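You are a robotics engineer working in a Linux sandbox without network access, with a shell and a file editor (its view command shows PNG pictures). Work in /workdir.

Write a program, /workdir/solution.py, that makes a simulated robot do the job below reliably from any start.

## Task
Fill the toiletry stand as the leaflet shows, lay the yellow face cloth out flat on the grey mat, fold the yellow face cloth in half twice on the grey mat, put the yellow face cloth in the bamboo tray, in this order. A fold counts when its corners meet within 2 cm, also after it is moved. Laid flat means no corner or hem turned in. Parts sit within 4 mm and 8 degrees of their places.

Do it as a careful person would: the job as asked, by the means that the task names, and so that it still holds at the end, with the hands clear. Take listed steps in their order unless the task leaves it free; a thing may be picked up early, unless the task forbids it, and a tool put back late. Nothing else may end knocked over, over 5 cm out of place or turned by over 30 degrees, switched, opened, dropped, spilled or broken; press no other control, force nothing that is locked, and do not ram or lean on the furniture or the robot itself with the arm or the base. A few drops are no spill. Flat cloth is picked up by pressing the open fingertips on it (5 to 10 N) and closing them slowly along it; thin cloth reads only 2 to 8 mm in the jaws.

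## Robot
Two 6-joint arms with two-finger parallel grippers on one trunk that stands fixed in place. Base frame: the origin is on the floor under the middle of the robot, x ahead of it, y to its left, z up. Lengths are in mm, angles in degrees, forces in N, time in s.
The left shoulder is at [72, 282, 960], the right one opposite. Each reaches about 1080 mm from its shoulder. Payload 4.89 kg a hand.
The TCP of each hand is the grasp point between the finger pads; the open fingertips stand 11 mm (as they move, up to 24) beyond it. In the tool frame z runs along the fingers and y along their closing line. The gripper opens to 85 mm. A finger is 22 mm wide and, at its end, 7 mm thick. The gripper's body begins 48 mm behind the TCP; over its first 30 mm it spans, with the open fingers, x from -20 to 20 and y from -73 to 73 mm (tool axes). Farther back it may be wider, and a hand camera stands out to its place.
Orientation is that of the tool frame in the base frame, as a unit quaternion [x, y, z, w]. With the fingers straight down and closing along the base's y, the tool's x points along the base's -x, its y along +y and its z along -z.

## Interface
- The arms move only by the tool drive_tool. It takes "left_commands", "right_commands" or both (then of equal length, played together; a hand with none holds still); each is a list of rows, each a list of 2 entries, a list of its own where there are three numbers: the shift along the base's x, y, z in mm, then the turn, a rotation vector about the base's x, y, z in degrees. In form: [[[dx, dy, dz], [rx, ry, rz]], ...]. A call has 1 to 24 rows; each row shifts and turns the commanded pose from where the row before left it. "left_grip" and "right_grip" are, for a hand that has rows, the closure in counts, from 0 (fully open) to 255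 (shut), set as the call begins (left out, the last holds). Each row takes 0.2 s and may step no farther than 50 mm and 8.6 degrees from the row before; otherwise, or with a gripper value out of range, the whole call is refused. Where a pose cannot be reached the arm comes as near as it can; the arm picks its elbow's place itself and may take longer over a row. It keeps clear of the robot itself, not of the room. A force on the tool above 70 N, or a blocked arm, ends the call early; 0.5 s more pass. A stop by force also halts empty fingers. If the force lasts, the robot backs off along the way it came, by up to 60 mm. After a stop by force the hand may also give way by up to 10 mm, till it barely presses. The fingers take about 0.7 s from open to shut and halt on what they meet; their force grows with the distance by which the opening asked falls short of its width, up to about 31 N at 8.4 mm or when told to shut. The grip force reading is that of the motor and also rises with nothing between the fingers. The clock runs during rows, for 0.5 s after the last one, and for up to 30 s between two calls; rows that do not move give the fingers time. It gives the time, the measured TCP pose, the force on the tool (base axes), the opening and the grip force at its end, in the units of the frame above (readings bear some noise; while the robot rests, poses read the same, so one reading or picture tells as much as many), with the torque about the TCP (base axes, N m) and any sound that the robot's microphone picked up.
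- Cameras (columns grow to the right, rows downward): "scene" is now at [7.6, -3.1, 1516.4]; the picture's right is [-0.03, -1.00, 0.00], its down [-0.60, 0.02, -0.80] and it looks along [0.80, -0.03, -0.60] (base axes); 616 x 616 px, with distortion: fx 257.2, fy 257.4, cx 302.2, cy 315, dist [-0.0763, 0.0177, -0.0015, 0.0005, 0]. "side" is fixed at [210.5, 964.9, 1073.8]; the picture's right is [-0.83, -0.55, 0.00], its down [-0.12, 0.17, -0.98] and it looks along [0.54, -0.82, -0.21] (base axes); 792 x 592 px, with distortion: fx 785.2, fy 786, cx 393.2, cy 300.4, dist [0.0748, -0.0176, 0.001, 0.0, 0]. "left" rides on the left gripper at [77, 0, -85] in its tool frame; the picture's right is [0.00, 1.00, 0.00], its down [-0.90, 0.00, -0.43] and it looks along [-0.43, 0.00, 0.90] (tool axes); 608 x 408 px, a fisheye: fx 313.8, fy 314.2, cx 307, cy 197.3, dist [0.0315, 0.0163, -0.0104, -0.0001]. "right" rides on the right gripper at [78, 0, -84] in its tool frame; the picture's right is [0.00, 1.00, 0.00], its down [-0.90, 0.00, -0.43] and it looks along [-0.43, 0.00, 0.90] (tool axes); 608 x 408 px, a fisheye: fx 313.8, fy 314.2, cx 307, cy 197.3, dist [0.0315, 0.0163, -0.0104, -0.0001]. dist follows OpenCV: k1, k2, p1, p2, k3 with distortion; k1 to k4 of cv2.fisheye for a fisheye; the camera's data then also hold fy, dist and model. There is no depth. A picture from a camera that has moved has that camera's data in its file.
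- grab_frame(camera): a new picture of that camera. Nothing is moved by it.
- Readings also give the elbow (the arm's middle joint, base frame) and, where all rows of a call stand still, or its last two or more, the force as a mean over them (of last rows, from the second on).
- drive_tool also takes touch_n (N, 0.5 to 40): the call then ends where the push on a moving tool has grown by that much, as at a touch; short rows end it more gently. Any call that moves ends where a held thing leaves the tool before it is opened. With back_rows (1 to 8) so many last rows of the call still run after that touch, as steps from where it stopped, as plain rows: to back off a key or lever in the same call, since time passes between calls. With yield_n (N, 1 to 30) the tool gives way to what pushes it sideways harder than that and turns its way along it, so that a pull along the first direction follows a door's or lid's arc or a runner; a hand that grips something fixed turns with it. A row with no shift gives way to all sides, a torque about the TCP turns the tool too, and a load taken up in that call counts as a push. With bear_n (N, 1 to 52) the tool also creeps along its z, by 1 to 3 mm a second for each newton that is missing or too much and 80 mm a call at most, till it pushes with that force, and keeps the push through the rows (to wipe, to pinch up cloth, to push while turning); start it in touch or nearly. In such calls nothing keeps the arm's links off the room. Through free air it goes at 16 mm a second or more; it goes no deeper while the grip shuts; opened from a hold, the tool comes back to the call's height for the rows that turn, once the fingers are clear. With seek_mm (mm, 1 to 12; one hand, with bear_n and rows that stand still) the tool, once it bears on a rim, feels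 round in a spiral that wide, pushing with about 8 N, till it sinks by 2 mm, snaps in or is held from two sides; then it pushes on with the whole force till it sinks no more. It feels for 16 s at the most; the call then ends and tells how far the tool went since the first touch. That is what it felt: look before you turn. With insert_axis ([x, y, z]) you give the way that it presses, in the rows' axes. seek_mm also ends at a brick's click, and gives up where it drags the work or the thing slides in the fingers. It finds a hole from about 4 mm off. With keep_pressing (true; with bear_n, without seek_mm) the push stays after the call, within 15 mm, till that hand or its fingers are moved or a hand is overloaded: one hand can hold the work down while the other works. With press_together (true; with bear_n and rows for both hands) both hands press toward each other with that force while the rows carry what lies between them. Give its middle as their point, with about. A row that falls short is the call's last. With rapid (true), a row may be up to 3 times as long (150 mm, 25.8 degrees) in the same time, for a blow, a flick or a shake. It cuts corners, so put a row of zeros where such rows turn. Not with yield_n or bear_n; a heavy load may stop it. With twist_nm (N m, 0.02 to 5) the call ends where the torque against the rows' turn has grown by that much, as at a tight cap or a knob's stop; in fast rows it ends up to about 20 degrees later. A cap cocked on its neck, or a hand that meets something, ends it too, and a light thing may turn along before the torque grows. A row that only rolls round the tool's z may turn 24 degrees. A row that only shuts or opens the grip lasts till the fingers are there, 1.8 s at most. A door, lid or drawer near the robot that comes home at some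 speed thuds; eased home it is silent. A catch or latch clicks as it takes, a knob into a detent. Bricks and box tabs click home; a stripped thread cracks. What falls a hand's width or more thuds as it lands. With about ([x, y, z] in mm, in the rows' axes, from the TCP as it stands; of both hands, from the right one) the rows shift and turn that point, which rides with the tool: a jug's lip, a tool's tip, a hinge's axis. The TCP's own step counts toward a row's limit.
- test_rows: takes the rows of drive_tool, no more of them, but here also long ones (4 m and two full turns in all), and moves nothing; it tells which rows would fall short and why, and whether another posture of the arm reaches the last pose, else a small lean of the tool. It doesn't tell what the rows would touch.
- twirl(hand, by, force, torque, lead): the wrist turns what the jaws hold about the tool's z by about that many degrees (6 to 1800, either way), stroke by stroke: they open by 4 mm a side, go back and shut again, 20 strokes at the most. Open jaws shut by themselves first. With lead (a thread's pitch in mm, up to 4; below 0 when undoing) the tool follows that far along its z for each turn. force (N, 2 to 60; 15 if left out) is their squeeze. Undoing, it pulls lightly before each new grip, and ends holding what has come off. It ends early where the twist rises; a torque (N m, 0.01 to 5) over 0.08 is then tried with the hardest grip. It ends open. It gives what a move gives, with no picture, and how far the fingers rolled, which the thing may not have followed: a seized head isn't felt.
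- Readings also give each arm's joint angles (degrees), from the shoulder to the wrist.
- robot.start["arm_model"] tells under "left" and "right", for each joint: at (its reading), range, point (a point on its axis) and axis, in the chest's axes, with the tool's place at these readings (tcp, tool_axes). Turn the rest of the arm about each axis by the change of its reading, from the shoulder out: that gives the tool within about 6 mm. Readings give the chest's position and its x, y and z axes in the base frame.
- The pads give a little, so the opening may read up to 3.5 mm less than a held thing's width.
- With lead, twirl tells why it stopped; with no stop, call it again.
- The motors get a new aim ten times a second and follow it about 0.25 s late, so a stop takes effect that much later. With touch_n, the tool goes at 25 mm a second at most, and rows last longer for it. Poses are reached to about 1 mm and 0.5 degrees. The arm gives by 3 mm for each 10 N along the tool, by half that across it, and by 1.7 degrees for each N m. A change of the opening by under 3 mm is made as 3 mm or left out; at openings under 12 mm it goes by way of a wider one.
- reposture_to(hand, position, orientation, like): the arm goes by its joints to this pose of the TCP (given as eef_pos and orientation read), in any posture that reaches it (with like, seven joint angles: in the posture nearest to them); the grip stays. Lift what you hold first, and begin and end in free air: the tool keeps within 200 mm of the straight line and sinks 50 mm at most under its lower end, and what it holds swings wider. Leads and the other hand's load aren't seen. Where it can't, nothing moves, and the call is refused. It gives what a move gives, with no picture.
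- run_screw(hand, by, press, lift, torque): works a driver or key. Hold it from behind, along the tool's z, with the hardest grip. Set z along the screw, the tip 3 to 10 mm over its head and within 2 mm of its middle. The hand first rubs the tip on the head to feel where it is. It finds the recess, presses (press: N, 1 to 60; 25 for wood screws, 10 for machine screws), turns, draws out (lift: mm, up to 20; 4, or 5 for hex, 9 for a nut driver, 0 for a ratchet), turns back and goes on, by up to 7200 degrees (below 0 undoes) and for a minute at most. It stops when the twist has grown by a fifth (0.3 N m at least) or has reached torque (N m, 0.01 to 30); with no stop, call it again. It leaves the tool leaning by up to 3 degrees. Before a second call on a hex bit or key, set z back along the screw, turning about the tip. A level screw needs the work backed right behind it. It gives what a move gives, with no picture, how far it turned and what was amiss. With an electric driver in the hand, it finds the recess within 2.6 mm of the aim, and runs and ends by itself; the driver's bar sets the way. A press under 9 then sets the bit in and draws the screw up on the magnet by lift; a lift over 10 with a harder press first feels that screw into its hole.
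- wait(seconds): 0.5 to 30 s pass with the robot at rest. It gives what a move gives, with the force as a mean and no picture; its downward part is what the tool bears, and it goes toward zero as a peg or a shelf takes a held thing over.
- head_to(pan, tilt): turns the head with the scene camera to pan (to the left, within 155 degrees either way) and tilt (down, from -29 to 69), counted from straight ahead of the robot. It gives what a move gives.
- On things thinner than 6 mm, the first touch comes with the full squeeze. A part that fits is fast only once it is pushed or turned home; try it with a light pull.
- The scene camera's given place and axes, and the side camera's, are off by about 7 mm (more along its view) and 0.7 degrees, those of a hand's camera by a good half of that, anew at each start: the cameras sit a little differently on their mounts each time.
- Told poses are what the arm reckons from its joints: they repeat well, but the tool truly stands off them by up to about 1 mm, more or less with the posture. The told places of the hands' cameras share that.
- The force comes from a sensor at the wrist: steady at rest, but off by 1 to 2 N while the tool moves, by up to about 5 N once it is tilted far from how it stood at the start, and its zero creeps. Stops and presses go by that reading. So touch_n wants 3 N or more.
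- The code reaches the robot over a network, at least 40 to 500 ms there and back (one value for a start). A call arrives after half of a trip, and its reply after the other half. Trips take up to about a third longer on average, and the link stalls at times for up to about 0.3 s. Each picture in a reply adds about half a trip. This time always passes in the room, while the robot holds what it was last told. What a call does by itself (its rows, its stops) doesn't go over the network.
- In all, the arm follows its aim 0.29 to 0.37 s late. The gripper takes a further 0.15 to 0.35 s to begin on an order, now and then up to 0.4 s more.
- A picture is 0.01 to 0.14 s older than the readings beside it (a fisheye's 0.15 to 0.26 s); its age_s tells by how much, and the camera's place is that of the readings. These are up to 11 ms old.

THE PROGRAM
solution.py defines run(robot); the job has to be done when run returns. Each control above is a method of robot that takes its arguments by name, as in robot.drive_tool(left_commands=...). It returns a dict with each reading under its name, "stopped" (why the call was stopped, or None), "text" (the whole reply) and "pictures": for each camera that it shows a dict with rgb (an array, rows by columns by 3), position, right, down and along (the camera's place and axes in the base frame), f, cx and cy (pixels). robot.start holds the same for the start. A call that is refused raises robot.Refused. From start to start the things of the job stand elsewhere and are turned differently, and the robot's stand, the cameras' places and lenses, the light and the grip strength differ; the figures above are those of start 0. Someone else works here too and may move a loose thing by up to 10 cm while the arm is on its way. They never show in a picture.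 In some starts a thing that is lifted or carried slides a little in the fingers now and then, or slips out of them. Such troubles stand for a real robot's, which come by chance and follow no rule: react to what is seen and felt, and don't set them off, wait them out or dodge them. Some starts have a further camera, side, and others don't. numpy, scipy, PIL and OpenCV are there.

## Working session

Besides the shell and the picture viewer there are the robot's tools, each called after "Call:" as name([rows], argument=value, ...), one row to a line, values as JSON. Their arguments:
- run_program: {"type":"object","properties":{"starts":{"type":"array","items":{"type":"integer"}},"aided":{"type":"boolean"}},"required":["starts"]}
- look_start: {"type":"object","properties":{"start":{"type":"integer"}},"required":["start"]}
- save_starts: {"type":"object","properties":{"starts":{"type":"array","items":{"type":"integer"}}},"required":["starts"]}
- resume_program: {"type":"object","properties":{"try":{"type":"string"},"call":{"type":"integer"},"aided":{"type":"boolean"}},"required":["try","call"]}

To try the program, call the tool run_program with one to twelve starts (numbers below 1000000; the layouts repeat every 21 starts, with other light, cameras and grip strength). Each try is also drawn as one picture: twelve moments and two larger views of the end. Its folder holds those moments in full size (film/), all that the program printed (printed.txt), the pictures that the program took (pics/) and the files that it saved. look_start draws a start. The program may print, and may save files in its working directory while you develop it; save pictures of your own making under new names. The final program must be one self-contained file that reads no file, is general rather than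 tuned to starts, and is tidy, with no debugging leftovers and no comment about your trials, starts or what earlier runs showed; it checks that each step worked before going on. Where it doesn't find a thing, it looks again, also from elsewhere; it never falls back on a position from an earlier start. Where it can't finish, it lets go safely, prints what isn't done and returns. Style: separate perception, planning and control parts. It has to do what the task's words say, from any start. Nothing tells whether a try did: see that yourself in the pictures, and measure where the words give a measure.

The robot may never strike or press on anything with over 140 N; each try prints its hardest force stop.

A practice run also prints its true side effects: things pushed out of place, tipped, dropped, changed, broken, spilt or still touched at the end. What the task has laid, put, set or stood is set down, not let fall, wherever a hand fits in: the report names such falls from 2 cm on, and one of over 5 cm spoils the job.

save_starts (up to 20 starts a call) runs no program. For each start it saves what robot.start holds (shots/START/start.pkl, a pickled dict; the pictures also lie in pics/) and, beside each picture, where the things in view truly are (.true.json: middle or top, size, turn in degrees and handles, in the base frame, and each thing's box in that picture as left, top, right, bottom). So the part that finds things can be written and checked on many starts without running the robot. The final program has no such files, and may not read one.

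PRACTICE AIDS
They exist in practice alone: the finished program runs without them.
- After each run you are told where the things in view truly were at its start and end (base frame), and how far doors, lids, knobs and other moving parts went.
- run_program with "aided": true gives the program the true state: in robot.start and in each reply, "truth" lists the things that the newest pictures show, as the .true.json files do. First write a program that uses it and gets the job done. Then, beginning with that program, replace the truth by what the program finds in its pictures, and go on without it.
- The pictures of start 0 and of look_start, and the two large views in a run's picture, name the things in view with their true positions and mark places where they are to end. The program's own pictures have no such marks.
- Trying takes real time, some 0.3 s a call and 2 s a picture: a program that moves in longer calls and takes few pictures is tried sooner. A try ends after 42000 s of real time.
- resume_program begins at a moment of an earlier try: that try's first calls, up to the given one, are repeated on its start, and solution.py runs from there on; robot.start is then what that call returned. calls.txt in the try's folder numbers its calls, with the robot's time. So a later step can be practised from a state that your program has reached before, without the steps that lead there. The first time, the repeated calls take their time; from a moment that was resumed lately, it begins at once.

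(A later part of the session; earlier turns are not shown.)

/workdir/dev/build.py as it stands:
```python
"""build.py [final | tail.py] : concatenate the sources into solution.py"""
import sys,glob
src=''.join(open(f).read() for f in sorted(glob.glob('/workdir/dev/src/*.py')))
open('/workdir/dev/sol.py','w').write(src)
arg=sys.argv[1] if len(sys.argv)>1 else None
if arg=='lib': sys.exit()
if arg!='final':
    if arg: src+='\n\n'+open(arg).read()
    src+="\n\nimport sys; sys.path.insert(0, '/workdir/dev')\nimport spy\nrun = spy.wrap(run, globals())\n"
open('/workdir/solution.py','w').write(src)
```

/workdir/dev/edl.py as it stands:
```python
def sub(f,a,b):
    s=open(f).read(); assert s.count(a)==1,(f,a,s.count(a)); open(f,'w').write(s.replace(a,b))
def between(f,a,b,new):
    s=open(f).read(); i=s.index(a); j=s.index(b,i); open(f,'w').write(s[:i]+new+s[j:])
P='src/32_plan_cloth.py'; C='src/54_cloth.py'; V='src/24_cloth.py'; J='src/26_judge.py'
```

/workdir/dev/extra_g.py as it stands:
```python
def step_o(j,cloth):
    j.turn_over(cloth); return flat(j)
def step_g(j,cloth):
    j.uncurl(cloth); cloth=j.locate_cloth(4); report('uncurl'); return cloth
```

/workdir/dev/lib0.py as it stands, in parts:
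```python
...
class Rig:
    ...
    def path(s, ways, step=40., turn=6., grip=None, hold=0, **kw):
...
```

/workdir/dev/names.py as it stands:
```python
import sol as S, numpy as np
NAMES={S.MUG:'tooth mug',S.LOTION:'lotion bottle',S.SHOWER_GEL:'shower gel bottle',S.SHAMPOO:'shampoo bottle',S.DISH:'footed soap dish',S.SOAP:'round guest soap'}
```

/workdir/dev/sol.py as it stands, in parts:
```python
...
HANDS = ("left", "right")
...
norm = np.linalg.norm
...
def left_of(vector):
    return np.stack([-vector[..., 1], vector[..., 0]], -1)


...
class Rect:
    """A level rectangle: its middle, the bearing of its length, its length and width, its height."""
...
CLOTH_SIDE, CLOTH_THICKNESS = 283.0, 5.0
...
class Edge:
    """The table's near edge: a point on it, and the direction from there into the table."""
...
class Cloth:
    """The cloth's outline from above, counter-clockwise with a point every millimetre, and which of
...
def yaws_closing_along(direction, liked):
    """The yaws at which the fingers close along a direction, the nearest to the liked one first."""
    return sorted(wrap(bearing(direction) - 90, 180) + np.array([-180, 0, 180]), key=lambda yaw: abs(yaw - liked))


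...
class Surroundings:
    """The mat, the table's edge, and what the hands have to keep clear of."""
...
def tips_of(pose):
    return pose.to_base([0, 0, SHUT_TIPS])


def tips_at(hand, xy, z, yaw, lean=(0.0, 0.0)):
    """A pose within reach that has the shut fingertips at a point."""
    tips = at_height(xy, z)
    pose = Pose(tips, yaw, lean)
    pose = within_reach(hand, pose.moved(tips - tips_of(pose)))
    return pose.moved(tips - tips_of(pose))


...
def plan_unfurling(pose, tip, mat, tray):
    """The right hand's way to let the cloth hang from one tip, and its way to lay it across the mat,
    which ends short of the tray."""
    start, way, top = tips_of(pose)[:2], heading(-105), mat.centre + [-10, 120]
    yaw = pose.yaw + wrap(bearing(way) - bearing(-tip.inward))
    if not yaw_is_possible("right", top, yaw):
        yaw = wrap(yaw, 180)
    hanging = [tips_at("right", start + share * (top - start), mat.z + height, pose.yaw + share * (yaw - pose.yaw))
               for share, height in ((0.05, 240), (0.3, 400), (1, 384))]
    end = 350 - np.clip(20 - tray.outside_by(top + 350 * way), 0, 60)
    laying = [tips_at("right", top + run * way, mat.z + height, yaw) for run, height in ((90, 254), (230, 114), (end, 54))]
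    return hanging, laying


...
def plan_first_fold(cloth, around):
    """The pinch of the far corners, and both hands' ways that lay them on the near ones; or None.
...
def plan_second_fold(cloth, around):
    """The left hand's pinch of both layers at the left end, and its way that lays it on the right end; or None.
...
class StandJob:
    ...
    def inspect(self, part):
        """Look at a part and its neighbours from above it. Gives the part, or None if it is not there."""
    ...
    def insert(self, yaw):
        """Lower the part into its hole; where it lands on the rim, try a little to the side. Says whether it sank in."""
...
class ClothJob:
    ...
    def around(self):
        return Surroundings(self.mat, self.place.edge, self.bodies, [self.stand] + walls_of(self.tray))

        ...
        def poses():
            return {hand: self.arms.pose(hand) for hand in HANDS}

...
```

```bash
cd /workdir/dev; cat > rg.py <<'EOF'
import glob,re,ast,sys,numpy as np
np.set_printoptions(suppress=True,linewidth=200,precision=2)
R=[]
for r in sys.argv[1:]:
  for d in sorted(glob.glob('/workdir/runs/%s_*'%r)):
    L=[l for l in open(d+'/log.txt') if l.startswith('R ')]
    g=lambda k:[l for l in L if l.startswith(k)]
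    if not g('R tray') or not g('R half'): continue
    lists=lambda l:[ast.literal_eval(x) for x in re.findall(r'\[[-\d, ]+\]',l)]
    h=lists(g('R half')[-1]); t=lists(g('R tray')[-1]); m=lists((g('R fold2') or g('R  g'))[0]); f=lists(g('R flat')[-1])
    if np.abs(np.array(h[:2])).max()>19: continue
    R.append(np.r_[int(r),f[1],h[0],h[1],h[2],np.ravel(m),np.ravel(t)])
R=np.array(R); names='run f0 f1 f2 f3 rx ry rz lx ly lz h0 h1 h2 h3 m2x m2y m2z m3x m3y m3z m4x m4y m4z t2x t2y t2z t3x t3y t3z t4x t4y t4z'.split()
D=dict(zip(names,R.T)); print(len(R))
for r in np.unique(D['run']):
    s=D['run']==r; print(int(r),s.sum(),' '.join('%s %.0f±%.0f'%(k,D[k][s].mean(),D[k][s].std()) for k in names[5:7]+names[8:10]+names[18:]))
def reg(y,xs):
    X=np.c_[[D[x] for x in xs]+[np.ones(len(R))]].T; b=np.linalg.lstsq(X,D[y],rcond=None)[0]
    print(y,dict(zip(xs+['1'],b.round(2).tolist())),'sd %.1f -> %.1f'%(D[y].std(),(D[y]-X@b).std()))
reg('t4z',['rx','lx']); reg('t4z',['rx','lx','ry','ly']); reg('t4z',['t2x','t3x','t4x','t2y','t3y','t4y']); reg('t4z',['f0','f3']);reg('t4z',['h0','h3']); reg('t4z',['m4z'])
reg('m4z',['rx','lx','ry','ly','h3']); reg('t3x',['rx','lx']); reg('t4x',['rx','lx']); reg('t4y',['ry','ly']); reg('t3y',['ry','ly']); reg('t4x',['ry','ly'])
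EOF
python3 rg.py 117 119 120; head -30 tail_h.py | cut -c1-200; grep -n "def \|bear" tail_g.py tail_i.py | cut -c1-160
```

```text
32
117 10 rx 2±4 ry -4±5 lx -6±4 ly -8±2 m3x 0±3 m3y -9±3 m3z 12±1 m4x 2±5 m4y -0±5 m4z 19±2 t2x 1±4 t2y -6±5 t2z 6±1 t3x -2±4 t3y -7±4 t3z 12±1 t4x -2±6 t4y 5±6 t4z 18±1
119 11 rx 2±4 ry -4±4 lx -4±4 ly -7±2 m3x 2±4 m3y -16±4 m3z 10±2 m4x 2±3 m4y -5±3 m4z 18±2 t2x 2±4 t2y -4±4 t2z 5±1 t3x 1±5 t3y -12±4 t3z 10±2 t4x -3±3 t4y 4±4 t4z 18±2
120 11 rx 3±4 ry -5±6 lx -5±7 ly -11±4 m3x 2±6 m3y -10±3 m3z 11±2 m4x 5±3 m4y -3±4 m4z 20±2 t2x 2±5 t2y -8±7 t2z 5±2 t3x 0±7 t3y -9±3 t3z 11±1 t4x -0±5 t4y 2±6 t4z 19±1
t4z {'rx': -0.08, 'lx': -0.05, '1': 17.98} sd 1.6 -> 1.5
t4z {'rx': -0.12, 'lx': -0.03, 'ry': 0.04, 'ly': -0.17, '1': 16.85} sd 1.6 -> 1.5
t4z {'t2x': -0.07, 't3x': -0.04, 't4x': 0.05, 't2y': 0.02, 't3y': 0.16, 't4y': -0.13, '1': 20.37} sd 1.6 -> 1.4
t4z {'f0': 0.05, 'f3': -0.03, '1': 18.0} sd 1.6 -> 1.6
t4z {'h0': 0.09, 'h3': -0.2, '1': 18.47} sd 1.6 -> 1.5
t4z {'m4z': 0.44, '1': 9.7} sd 1.6 -> 1.3
m4z {'rx': -0.09, 'lx': 0.03, 'ry': 0.02, 'ly': -0.24, 'h3': -0.38, '1': 18.44} sd 2.0 -> 1.8
t3x {'rx': 0.38, 'lx': 0.58, '1': 1.58} sd 5.7 -> 4.3
t4x {'rx': 0.38, 'lx': -0.2, '1': -3.32} sd 4.9 -> 4.5
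t4y {'ry': 0.8, 'ly': 0.23, '1': 9.21} sd 5.5 -> 3.2
t3y {'ry': 0.61, 'ly': -0.73, '1': -13.25} sd 4.5 -> 3.8
t4x {'ry': -0.54, 'ly': -0.36, '1': -7.16} sd 4.9 -> 3.4
import os
START=int(os.getcwd().split('start')[1]); ORDER=None; MODE=['y']
def truth(): return np.array(spy.CUR.truth['yellow face cloth']['own_corners'])
def report(tag,yaw=0):
    c=truth()[ORDER]; d=c-c[0]; d[:,:2]=d[:,:2]@heading(yaw+np.array([0,90])).T; D=c[:,None]-c[None]
    print('R %-7s xy %2.0f 3d %2.0f'%(tag,norm(D[...,:2],axis=2).max(),norm(D,axis=2).max()),d[1:].round().astype(int).tolist(),'z0',int(c[0,2]),'top',int(spy.CUR.truth['yellow face cloth']['top_z']))
def plan_uncurling(quarter, top_corner, mat):
    along, inward = unit(quarter[1] - quarter[0]), unit(quarter[3] - quarter[0]); off=(20,28.5)
    if MODE[0]=='x': along,inward=inward,along
    if MODE[0]=='d': inward=unit(along+inward); off=(0,31.5)
    pose = tips_at("right", top_corner + off[0] * along + off[1] * inward, mat.z + 17, yaws_closing_along(inward, -20)[0])
    return Pinch({"right": pose}, 40, (30.7, 21.3, 12), at_height(4.7 * inward, 0))
def run(robot):
    global ORDER
    place = Workplace(Arms(robot)); K=spy.CUR.truth
    t=K['toiletry stand']; st=Rect(np.array(t['centre'][:2]),t['yaw']+90,STAND_SIZE,762.)
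    self = ClothJob(place, [], st); self.locate_tray(); folds=0; m=self.mat; n=START
    while self.arms.state['t']<720:
        cloth = self.locate_cloth(layers=2 ** folds)
        if folds == 2 and judge_folded(cloth, 2, 2):
            report('fold2'); n+=1
            for MODE[0] in ('yx','dd','yd','dy')[n%4]:
                self.uncurl(cloth); cloth=self.locate_cloth(4); report(' g '+MODE[0])
            if self.arms.state['t']>430:
                ok=self.take_to_tray(cloth); report('tray%d'%ok,self.tray.yaw); break
            folds = 0
        elif folds and judge_folded(cloth, 2, 1):
            folds = 1 + self.fold(cloth, plan_second_fold(cloth, self.around), 30)
        elif judge_flat(cloth, self.mat):
            c=truth(); f=c[:,:2]-c[:,:2].mean(0); ORDER=[int(np.argmax(f@s)) for s in ((-1,-1),(1,-1),(1,1),(-1,1))]
tail_g.py:3:def truth(): return np.array(spy.CUR.truth['yellow face cloth']['own_corners'])
tail_g.py:4:def report(tag,yaw=0):
tail_g.py:7:def flat(j):
tail_g.py:14:def plan_turning(poses, mat, away):
tail_g.py:16:    span, turn, start = norm(left - right), wrap(90 - bearing(left - right)), mat.to_local((left + right) / 2)
tail_g.py:17:    def way(stations):
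tail_g.py:24:def run(robot):
tail_i.py:3:def truth(): return np.array(spy.CUR.truth['yellow face cloth']['own_corners'])
tail_i.py:4:def report(tag,yaw=0):
tail_i.py:10:def gv(self):
tail_i.py:14:def gather(j,mode,close,pull,force=3,o=40):
tail_i.py:17:    pose=tips_at('right',at,j.tray.z,bearing(way)-90)
tail_i.py:19:    a.go('right',pose.up(-4),step=4,touch_n=3); a.bear(['right'],force)
tail_i.py:24:def run(robot):
```

```bash
cd /workdir/dev; python3 build.py lib; awk 'length>122 {print FILENAME": "FNR": "length}' src/*.py; python3 names.py 2>/dev/null | head; sed -n '/^def plan_first_fold/,/^def plan_push/p' src/32_plan_cloth.py; grep -v "^ *C \|^ *T " /workdir/runs/120_start154/log.txt | grep -n "find_cloth\|plan_corner_pair\|plan_first_tip\|plan_second_tip" | cut -c1-200; grep "^ *C " /workdir/runs/120_start154/log.txt | awk 'NR%6==0' | head -20; ls /workdir/runs/120_start154/pics | grep png
```

```text
src/32_plan_cloth.py: 108: 123
src/32_plan_cloth.py: 208: 126
src/52_stand.py: 146: 123
def plan_first_fold(cloth, around):
    """The pinch of the far corners, and both hands' ways that lay them on the near ones; or None.
    They go a little to the right, since the second fold takes the inner layer farther than the outer one."""
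    far_left, near_left, near_right, far_right = cloth.corner_points
    inward = unit(near_left + near_right - far_left - far_right)
    pinch = plan_hem_pinch(far_left, far_right, inward, around)
    if pinch is None:
        return None
    leftward = unit(near_left - near_right)
    goals = {"left": near_left - 59.5 * inward - (FROM_SIDE + 8) * leftward,
             "right": near_right - 53.5 * inward + (FROM_SIDE - 13) * leftward}
    arc = ((0.05, 29, 0), (0.2, 69, 0), (0.5, 99, 10), (0.8, 76, 25), (0.95, 44, 30), (1, 26, 30))
    return pinch, {hand: fold_way(hand, pinch.poses[hand], goals[hand], around.mat.z, arc) for hand in HANDS}


def plan_second_fold(cloth, around):
    """The left hand's pinch of both layers at the left end, and its way that lays it on the right end; or None.
    All is measured from the lower layer's corner, which shows at the left, since the upper layer may overshoot."""
    _, near_left, near_right, _ = cloth.corners
    leftward = bearing(near_left - near_right)
    corner = cloth.outline[np.argmax(cloth.outline @ heading(leftward + 22))] + 4.5 * heading(leftward + 50)
    way = unit(near_right - corner)
    pose = tips_at("left", corner + 20.5 * way + 49 * left_of(way), around.mat.z + 11, yaws_closing_along(way, 0)[0], 9 * way)
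    if not around.allows("left", pose, 50):
        return None
    goal = corner + (CLOTH_SIDE - 24) * way + 53 * left_of(way)
    arc = ((0.16, 30, -6), (0.2, 70, 0), (0.5, 105, 10), (0.8, 80, 24), (0.95, 45, 30), (1, 21, 30))
    return (Pinch({"left": pose}, 50, (38.7, 27.3, 16), at_height(7.3 * way, 0)),
            {"left": fold_way("left", pose, goal, around.mat.z, arc)})


def plan_push(quarter, around):
40:   > find_cloth Cloth([162.9 115.8] b12.0 w37.5 whole=False [[1029, -317], [848, -266], [887, -388], [1020, -420]])
43:   > find_cloth Cloth([ 72.4 133. ] b14.8 w86.1 whole=True [[983, -280], [941, -281], [937, -424], [1034, -393]])
45:   > plan_corner_pair None
61:   > find_cloth Cloth([121.9 299.2] b12.2 w55.3 whole=True [[837, 109], [710, 73], [635, -139], [691, -235]])
62:   > plan_second_tip Pinch({left:Pose([671.6  29.  777.1] y55 l[0. 0.])}, 42.00, (16.00), (0.00, 0.00, 0.00))
81:   > find_cloth Cloth([194.1 264.3] b10.7 w42.3 whole=True [[758, 170], [602, 91], [641, -157], [844, -94]])
85:   > plan_corner_pair Pinch({left:Pose([747.1 144.1 775.1] y107 l[ 0. -0.]), right:Pose([817.5 -82.7 775.1] y107 l[-0.  0.])}, 42.00, (16.00), (0.00, 0.00, 0.00))
98:   > find_cloth Cloth([204.7 266. ] b9.4 w35.7 whole=True [[780, 170], [603, 100], [641, -155], [851, -95]])
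102:   > plan_corner_pair Pinch({left:Pose([764.4 155.2 775.1] y105 l[ 0. -0.]), right:Pose([830.3 -84.3 775.1] y105 l[-0.  0.])}, 42.00, (16.00), (0.00, 0.00, 0.00))
116:   > find_cloth Cloth([210.8 262.7] b7.8 w37.9 whole=True [[776, 169], [603, 97], [641, -154], [865, -88]])
119:   > plan_corner_pair Pinch({left:Pose([619.6 119.  775.1] y99 l[ 0. -0.]), right:Pose([ 660.5 -130.2  775.1] y99 l[-0.  0.])}, 42.00, (16.00), (0.00, 0.00, 0.00))
138:   > find_cloth Cloth([249.7 235.6] b6.6 w73.3 whole=True [[839, 184], [655, 61], [665, -143], [931, -66]])
155:   > find_cloth Cloth(at [744.8 -47.3] whole=True)
156:   > plan_second_tip Pinch({left:Pose([739.1  52.2 777.1] y40 l[0. 0.])}, 42.00, (16.00), (0.00, 0.00, 0.00))
174:   > find_cloth Cloth([206.6 210.3] b6.9 w114.7 whole=True [[726, 211], [605, 91], [595, -34], [836, -62]])
      C [[1036, -261, 743], [1017, -404, 743], [975, -454, 743], [855, -287, 752]] 0.33 792
      C [[661, -41, 746], [825, 104, 746], [794, -12, 746], [695, -235, 795]] 0.53 811
      C [[650, 114, 746], [775, 175, 746], [823, -97, 746], [642, -150, 746]] 0.72 776
      C [[650, 114, 746], [774, 174, 746], [834, -94, 746], [642, -150, 746]] 0.74 773
      C [[637, 111, 745], [777, 176, 746], [866, -83, 746], [643, -138, 746]] 0.73 773
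      C [[708, 126, 746], [838, 190, 744], [929, -66, 746], [663, -134, 746]] 0.81 769
      C [[849, 119, 758], [727, -58, 745], [691, -228, 794], [650, -34, 746]] 0.39 810
      C [[725, 196, 767], [836, -59, 746], [570, -149, 748], [669, 80, 746]] 0.71 772
000_left.png
000_right.png
000_scene.png
000_side.png
004_left.png
006_left.png
009_left.png
011_left.png
014_left.png
016_left.png
019_left.png
025_right.png
027_right.png
030_right.png
033_right.png
035_right.png
038_right.png
044_right.png
046_left.png
049_right.png
051_right.png
066_left.png
069_left.png
087_left.png
089_left.png
100_left.png
103_left.png
114_left.png
117_left.png
132_left.png
136_right.png
148_left.png
150_left.png
164_left.png
```

```bash
cd /workdir/runs/120_start154; grep -v "^ *T " log.txt | sed -n '/^\[65\]/,/^\[90\]/p' | cut -c1-190 | head -60; cd /workdir/dev; python3 - <<'EOF'
from PIL import Image
d='/workdir/runs/120_start154/pics/'
ims=[Image.open(d+n+'_left.png') for n in ('066','087','114','132')]
w,h=ims[0].size; m=Image.new('RGB',(2*w,2*h))
for i,a in enumerate(ims): m.paste(a,(i%2*w,i//2*h))
m.save('/tmp/m.png')
EOF
```

```text
[65] look left locate_cloth
   > find_cloth Cloth([194.1 264.3] b10.7 w42.3 whole=True [[758, 170], [602, 91], [641, -157], [844, -94]])
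   > judge_flat False
   > plan_hem_pinch Pinch({left:Pose([747.1 144.1 775.1] y107 l[ 0. -0.]), right:Pose([817.5 -82.7 775.1] y107 l[-0.  0.])}, 42.00, (16.00), (0.00, 0.00, 0.00))
   > plan_hem_pinch Pinch({left:Pose([618.7 119.2 775.1] y100 l[ 0. -0.]), right:Pose([ 661.5 -130.6  775.1] y100 l[-0.  0.])}, 42.00, (16.00), (0.00, 0.00, 0.00))
   > plan_corner_pair Pinch({left:Pose([747.1 144.1 775.1] y107 l[ 0. -0.]), right:Pose([817.5 -82.7 775.1] y107 l[-0.  0.])}, 42.00, (16.00), (0.00, 0.00, 0.00))
[66] pinch t=168 L[747.9 144.2 819.3] y107 l[0 0] F[ 0 -1  1] w42.0 g0 R[818.2 -83.3 819.6] y107 l[0 0] F[1 0 0] w42.4 g0
[67] look left pinch
   > judge_unmoved True
[68] pinch t=171 L[746.7 144.4 775.7] y107 l[0 0] F[0 0 2] w42.0 g0 R[817.4 -82.4 775.6] y107 l[0 0] F[ 1  0 -1] w42.4 g0 touch_n=7.0
[69] pinch t=173 L[746.9 144.6 773.3] y107 l[0 0] F[0 0 4] w42.4 g0 R[817.4 -82.6 768.6] y107 l[0 0] F[1 0 4] w42.4 g1 bear_n=7.0
[70] pinch t=176 L[746.5 144.1 774.2] y107 l[0 0] F[-4 -2  7] w12.4 g2 R[816.8 -82.2 770.3] y107 l[0 0] F[-1  0  8] w14.0 g1 bear_n=7.0
      C [[650, 115, 746], [770, 174, 746], [826, -96, 746], [642, -150, 746]] 0.72 776
[71] pinch t=178 L[746.6 144.1 774.1] y107 l[0 0] F[-4 -2  7] w0.0 g32 R[817.2 -82.1 770.2] y107 l[0 0] F[-2  0  8] w4.0 g40
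      C [[650, 114, 746], [775, 175, 746], [823, -97, 746], [642, -150, 746]] 0.72 776
[72] pinch t=180 L[747.2 145.  785.3] y107 l[0 0] F[ 0 -1  0] w0.0 g32 R[817.  -81.8 780.2] y107 l[0 0] F[ 0  0 -1] w4.0 g40 STOP row 4 (left hand): the held thing left the tool
      C [[650, 114, 746], [776, 176, 746], [822, -97, 755], [642, -150, 746]] 0.72 775
[73] release t=182 L[747.1 145.  785.7] y107 l[0 0] F[0 0 1] w24.0 g0 R[817.1 -81.8 780.3] y107 l[0 0] F[ 0  0 -1] w24.0 g0
      C [[650, 114, 746], [776, 176, 746], [831, -96, 756], [642, -150, 746]] 0.73 775
[74] release t=184 L[746.9 145.  905.4] y107 l[0 0] F[0 0 1] w24.0 g0 R[816.9 -81.9 900.9] y107 l[0 0] F[1 0 0] w24.0 g0
      C [[650, 114, 746], [776, 176, 746], [851, -90, 746], [642, -150, 746]] 0.75 775
[75] locate_cloth t=189 L[ 674.9   10.6 1117.9] y-0 l[6 0] F[ 0 -1  0] w85.2 g0 R[ 584.8 -429.  1042.2] y0 l[0 0] F[1 0 0] w84.8 g0
[76] look left locate_cloth
   > find_cloth Cloth([204.7 266. ] b9.4 w35.7 whole=True [[780, 170], [603, 100], [641, -155], [851, -95]])
   > judge_flat False
   > plan_hem_pinch Pinch({left:Pose([619.3 119.4 775.1] y100 l[ 0. -0.]), right:Pose([ 661.3 -130.2  775.1] y100 l[-0.  0.])}, 42.00, (16.00), (0.00, 0.00, 0.00))
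   > plan_hem_pinch Pinch({left:Pose([764.4 155.2 775.1] y105 l[ 0. -0.]), right:Pose([830.3 -84.3 775.1] y105 l[-0.  0.])}, 42.00, (16.00), (0.00, 0.00, 0.00))
   > plan_corner_pair Pinch({left:Pose([764.4 155.2 775.1] y105 l[ 0. -0.]), right:Pose([830.3 -84.3 775.1] y105 l[-0.  0.])}, 42.00, (16.00), (0.00, 0.00, 0.00))
[77] pinch t=196 L[764.6 154.9 819.7] y106 l[0 0] F[0 0 1] w41.6 g0 R[829.8 -84.9 819.2] y105 l[0 0] F[1 0 0] w42.0 g0
[78] look left pinch
   > judge_unmoved True
[79] pinch t=199 L[764.5 154.8 774.9] y106 l[0 0] F[0 0 1] w41.6 g0 R[830.8 -84.6 775.5] y106 l[0 0] F[2 0 0] w42.0 g0 touch_n=7.0
      C [[650, 114, 746], [773, 175, 746], [851, -90, 746], [642, -150, 746]] 0.75 775
[80] pinch t=201 L[764.7 155.  771.5] y106 l[0 0] F[-1  0  5] w42.0 g1 R[830.7 -84.7 768.7] y106 l[0 0] F[1 0 3] w42.0 g0 bear_n=7.0
[81] pinch t=202 L[764.6 154.8 771.2] y106 l[0 0] F[-1  2  8] w42.0 g1 R[830.7 -84.5 768.1] y106 l[0 0] F[0 0 7] w42.4 g2 bear_n=7.0
[82] pinch t=205 L[764.4 154.6 770.8] y106 l[0 0] F[-1  0  7] w14.8 g3 R[830.6 -84.3 770.3] y106 l[0 0] F[-3  0  7] w14.4 g2 bear_n=7.0
      C [[650, 114, 746], [771, 174, 744], [837, -93, 746], [642, -150, 746]] 0.74 774
[83] pinch t=210 L[764.7 154.4 770.2] y106 l[0 0] F[-1  0  6] w0.0 g21 R[831.1 -84.1 770.3] y106 l[0 0] F[-1  0  7] w4.4 g40
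      C [[650, 114, 746], [774, 174, 746], [834, -94, 746], [642, -150, 746]] 0.74 773
[84] pinch t=212 L[764.4 154.6 781.4] y106 l[0 0] F[0 0 0] w0.0 g21 R[831.  -84.  780.5] y106 l[0 0] F[ 1  0 -2] w4.0 g40 STOP row 4 (left hand): the held thing left the tool
      C [[650, 114, 746], [777, 176, 746], [834, -94, 756], [642, -150, 746]] 0.74 776
[85] release t=214 L[764.4 154.7 781.5] y106 l[0 0] F[0 0 0] w24.0 g0 R[831.  -84.  780.1] y106 l[0 0] F[ 1  0 -1] w24.0 g0
      C [[650, 114, 746], [777, 176, 746], [842, -92, 756], [642, -150, 746]] 0.75 773
[86] release t=216 L[764.8 154.6 901.8] y106 l[0 0] F[0 0 0] w24.0 g0 R[831.  -84.  900.4] y106 l[0 0] F[1 0 0] w24.0 g0
      C [[650, 114, 746], [777, 176, 746], [866, -83, 746], [642, -150, 746]] 0.77 773
[87] locate_cloth t=221 L[ 674.8   10.  1118.4] y0 l[6 0] F[0 0 0] w84.8 g0 R[ 586.4 -430.  1043.2] y-0 l[0 0] F[1 0 0] w85.2 g0
[88] look left locate_cloth
   > find_cloth Cloth([210.8 262.7] b7.8 w37.9 whole=True [[776, 169], [603, 97], [641, -154], [865, -88]])
   > judge_flat False
   > plan_hem_pinch Pinch({left:Pose([619.6 119.  775.1] y99 l[ 0. -0.]), right:Pose([ 660.5 -130.2  775.1] y99 l[-0.  0.])}, 42.00, (16.00), (0.00, 0.00, 0.00))
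   > plan_corner_pair Pinch({left:Pose([619.6 119.  775.1] y99 l[ 0. -0.]), right:Pose([ 660.5 -130.2  775.1] y99 l[-0.  0.])}, 42.00, (16.00), (0.00, 0.00, 0.00))
[89] pinch t=228 L[619.2 119.8 819.1] y99 l[0 0] F[0 0 1] w42.4 g0 R[ 659.6 -129.8  819.7] y99 l[0 0] F[1 0 0] w42.0 g0
[90] look left pinch
```

View /tmp/m.png

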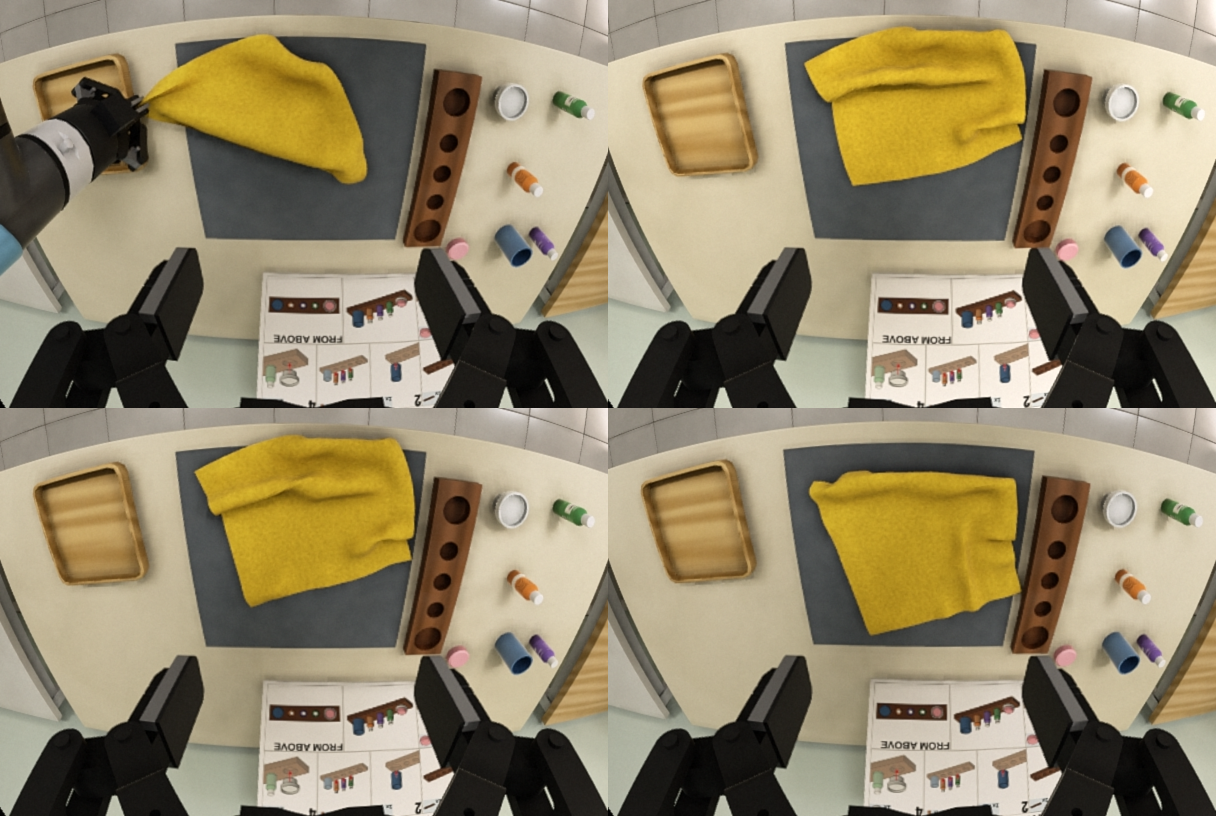

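```bash
cd /workdir/dev; sed -n 146p src/52_stand.py; cat > /tmp/e3.py <<'EOF'
import sys; sys.path.insert(0,'/workdir/dev')
from edl import *
sub(P,'''    pose = tips_at("left", corner + 20.5 * way + 49 * left_of(way), around.mat.z + 11, yaws_closing_along(way, 0)[0], 9 * way)
''','''    start, goal = corner + np.array([[20.5, 49], [CLOTH_SIDE - 24, 53]]) @ [way, left_of(way)]
    pose = tips_at("left", start, around.mat.z + 11, yaws_closing_along(way, 0)[0], 9 * way)
''')
sub(P,'''    goal = corner + (CLOTH_SIDE - 24) * way + 53 * left_of(way)
''','')
sub(P,'''mat.z + height, yaw) for run, height in ((90, 254)''','''mat.z + height, yaw)
              for run, height in ((90, 254)''')
sub(P,'near_left - 59.5 * inward','near_left - 61 * inward')
EOF
python3 /tmp/e3.py; python3 build.py final; python3 - <<'EOF'
import sys; sys.path.insert(0,'/workdir/dev')
from sol import *
# a synthetic half-folded and a flat cloth exercise both fold planners
def rect(x0,x1,y0,y1):
    c=np.array([[x1,y1],[x0,y1],[x0,y0],[x1,y0],[x1,y1]],float)
    o=np.vstack([np.linspace(a,b,int(norm(b-a)),endpoint=False) for a,b in zip(c,c[1:])]); return Cloth(o,np.ones(len(o),bool),750)
mat=Rect(np.array([785.,0]),0.,np.array([360.,380]),743.)
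import inspect; print(inspect.signature(Edge))
EOF
sed -n '/^class Edge/,/^$/p' sol.py | head -20; python3 names.py; wc -l ../solution.py; grep -n -i "spy\|truth\|open(\|trial\|run 1" ../solution.py
```

```text
        lifted, brink, over = plan_part_way(self.arms.pose(self.HAND), self.held, goal, yaw, self.others(part), self.stand)
(point: numpy.ndarray, inward: numpy.ndarray) -> None
class Edge:
    """The table's near edge: a point on it, and the direction from there into the table."""
    point: np.ndarray
    inward: np.ndarray

2116 ../solution.py
```

```bash
cd /workdir/dev; python3 - <<'EOF'
import sys; sys.path.insert(0,'/workdir/dev')
from sol import *
def rect(x0,x1,y0,y1):
    c=np.array([[x1,y1],[x0,y1],[x0,y0],[x1,y0],[x1,y1]],float)
    o=np.vstack([np.linspace(a,b,int(norm(b-a)),endpoint=False) for a,b in zip(c,c[1:])]); return Cloth(o,np.ones(len(o),bool),750)
mat=Rect(np.array([785.,0]),0.,np.array([360.,380]),743.)
ar=Surroundings(mat,Edge(np.array([580.,0]),np.array([1.,0])),[],[])
p,w=plan_second_fold(rect(645,790,-140,140),ar); print(tips_of(p.poses['left']),tips_of(w['left'][-1]))
p,w=plan_first_fold(rect(645,925,-140,140),ar); print([tips_of(w[h][-1]) for h in HANDS])
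EOF
cp ../solution.py cand_121.py; rm -rf src_bak13; cp -r src src_bak13; tail -5 ../solution.py
```

```text
[690.79894761 122.99111348 754.        ] [ 697.70468754 -115.44244279  764.        ]
[array([704.23223305, 117.76776695, 769.        ]), array([ 696.73223305, -138.76776695,  769.        ])]
        print(f"Stopped: {reason}. Not done: {'; '.join(to_do)}.")
    try:
        withdraw(arms)
    except robot.Refused as reason:
        print(f"The hands are not withdrawn: {reason}")
```

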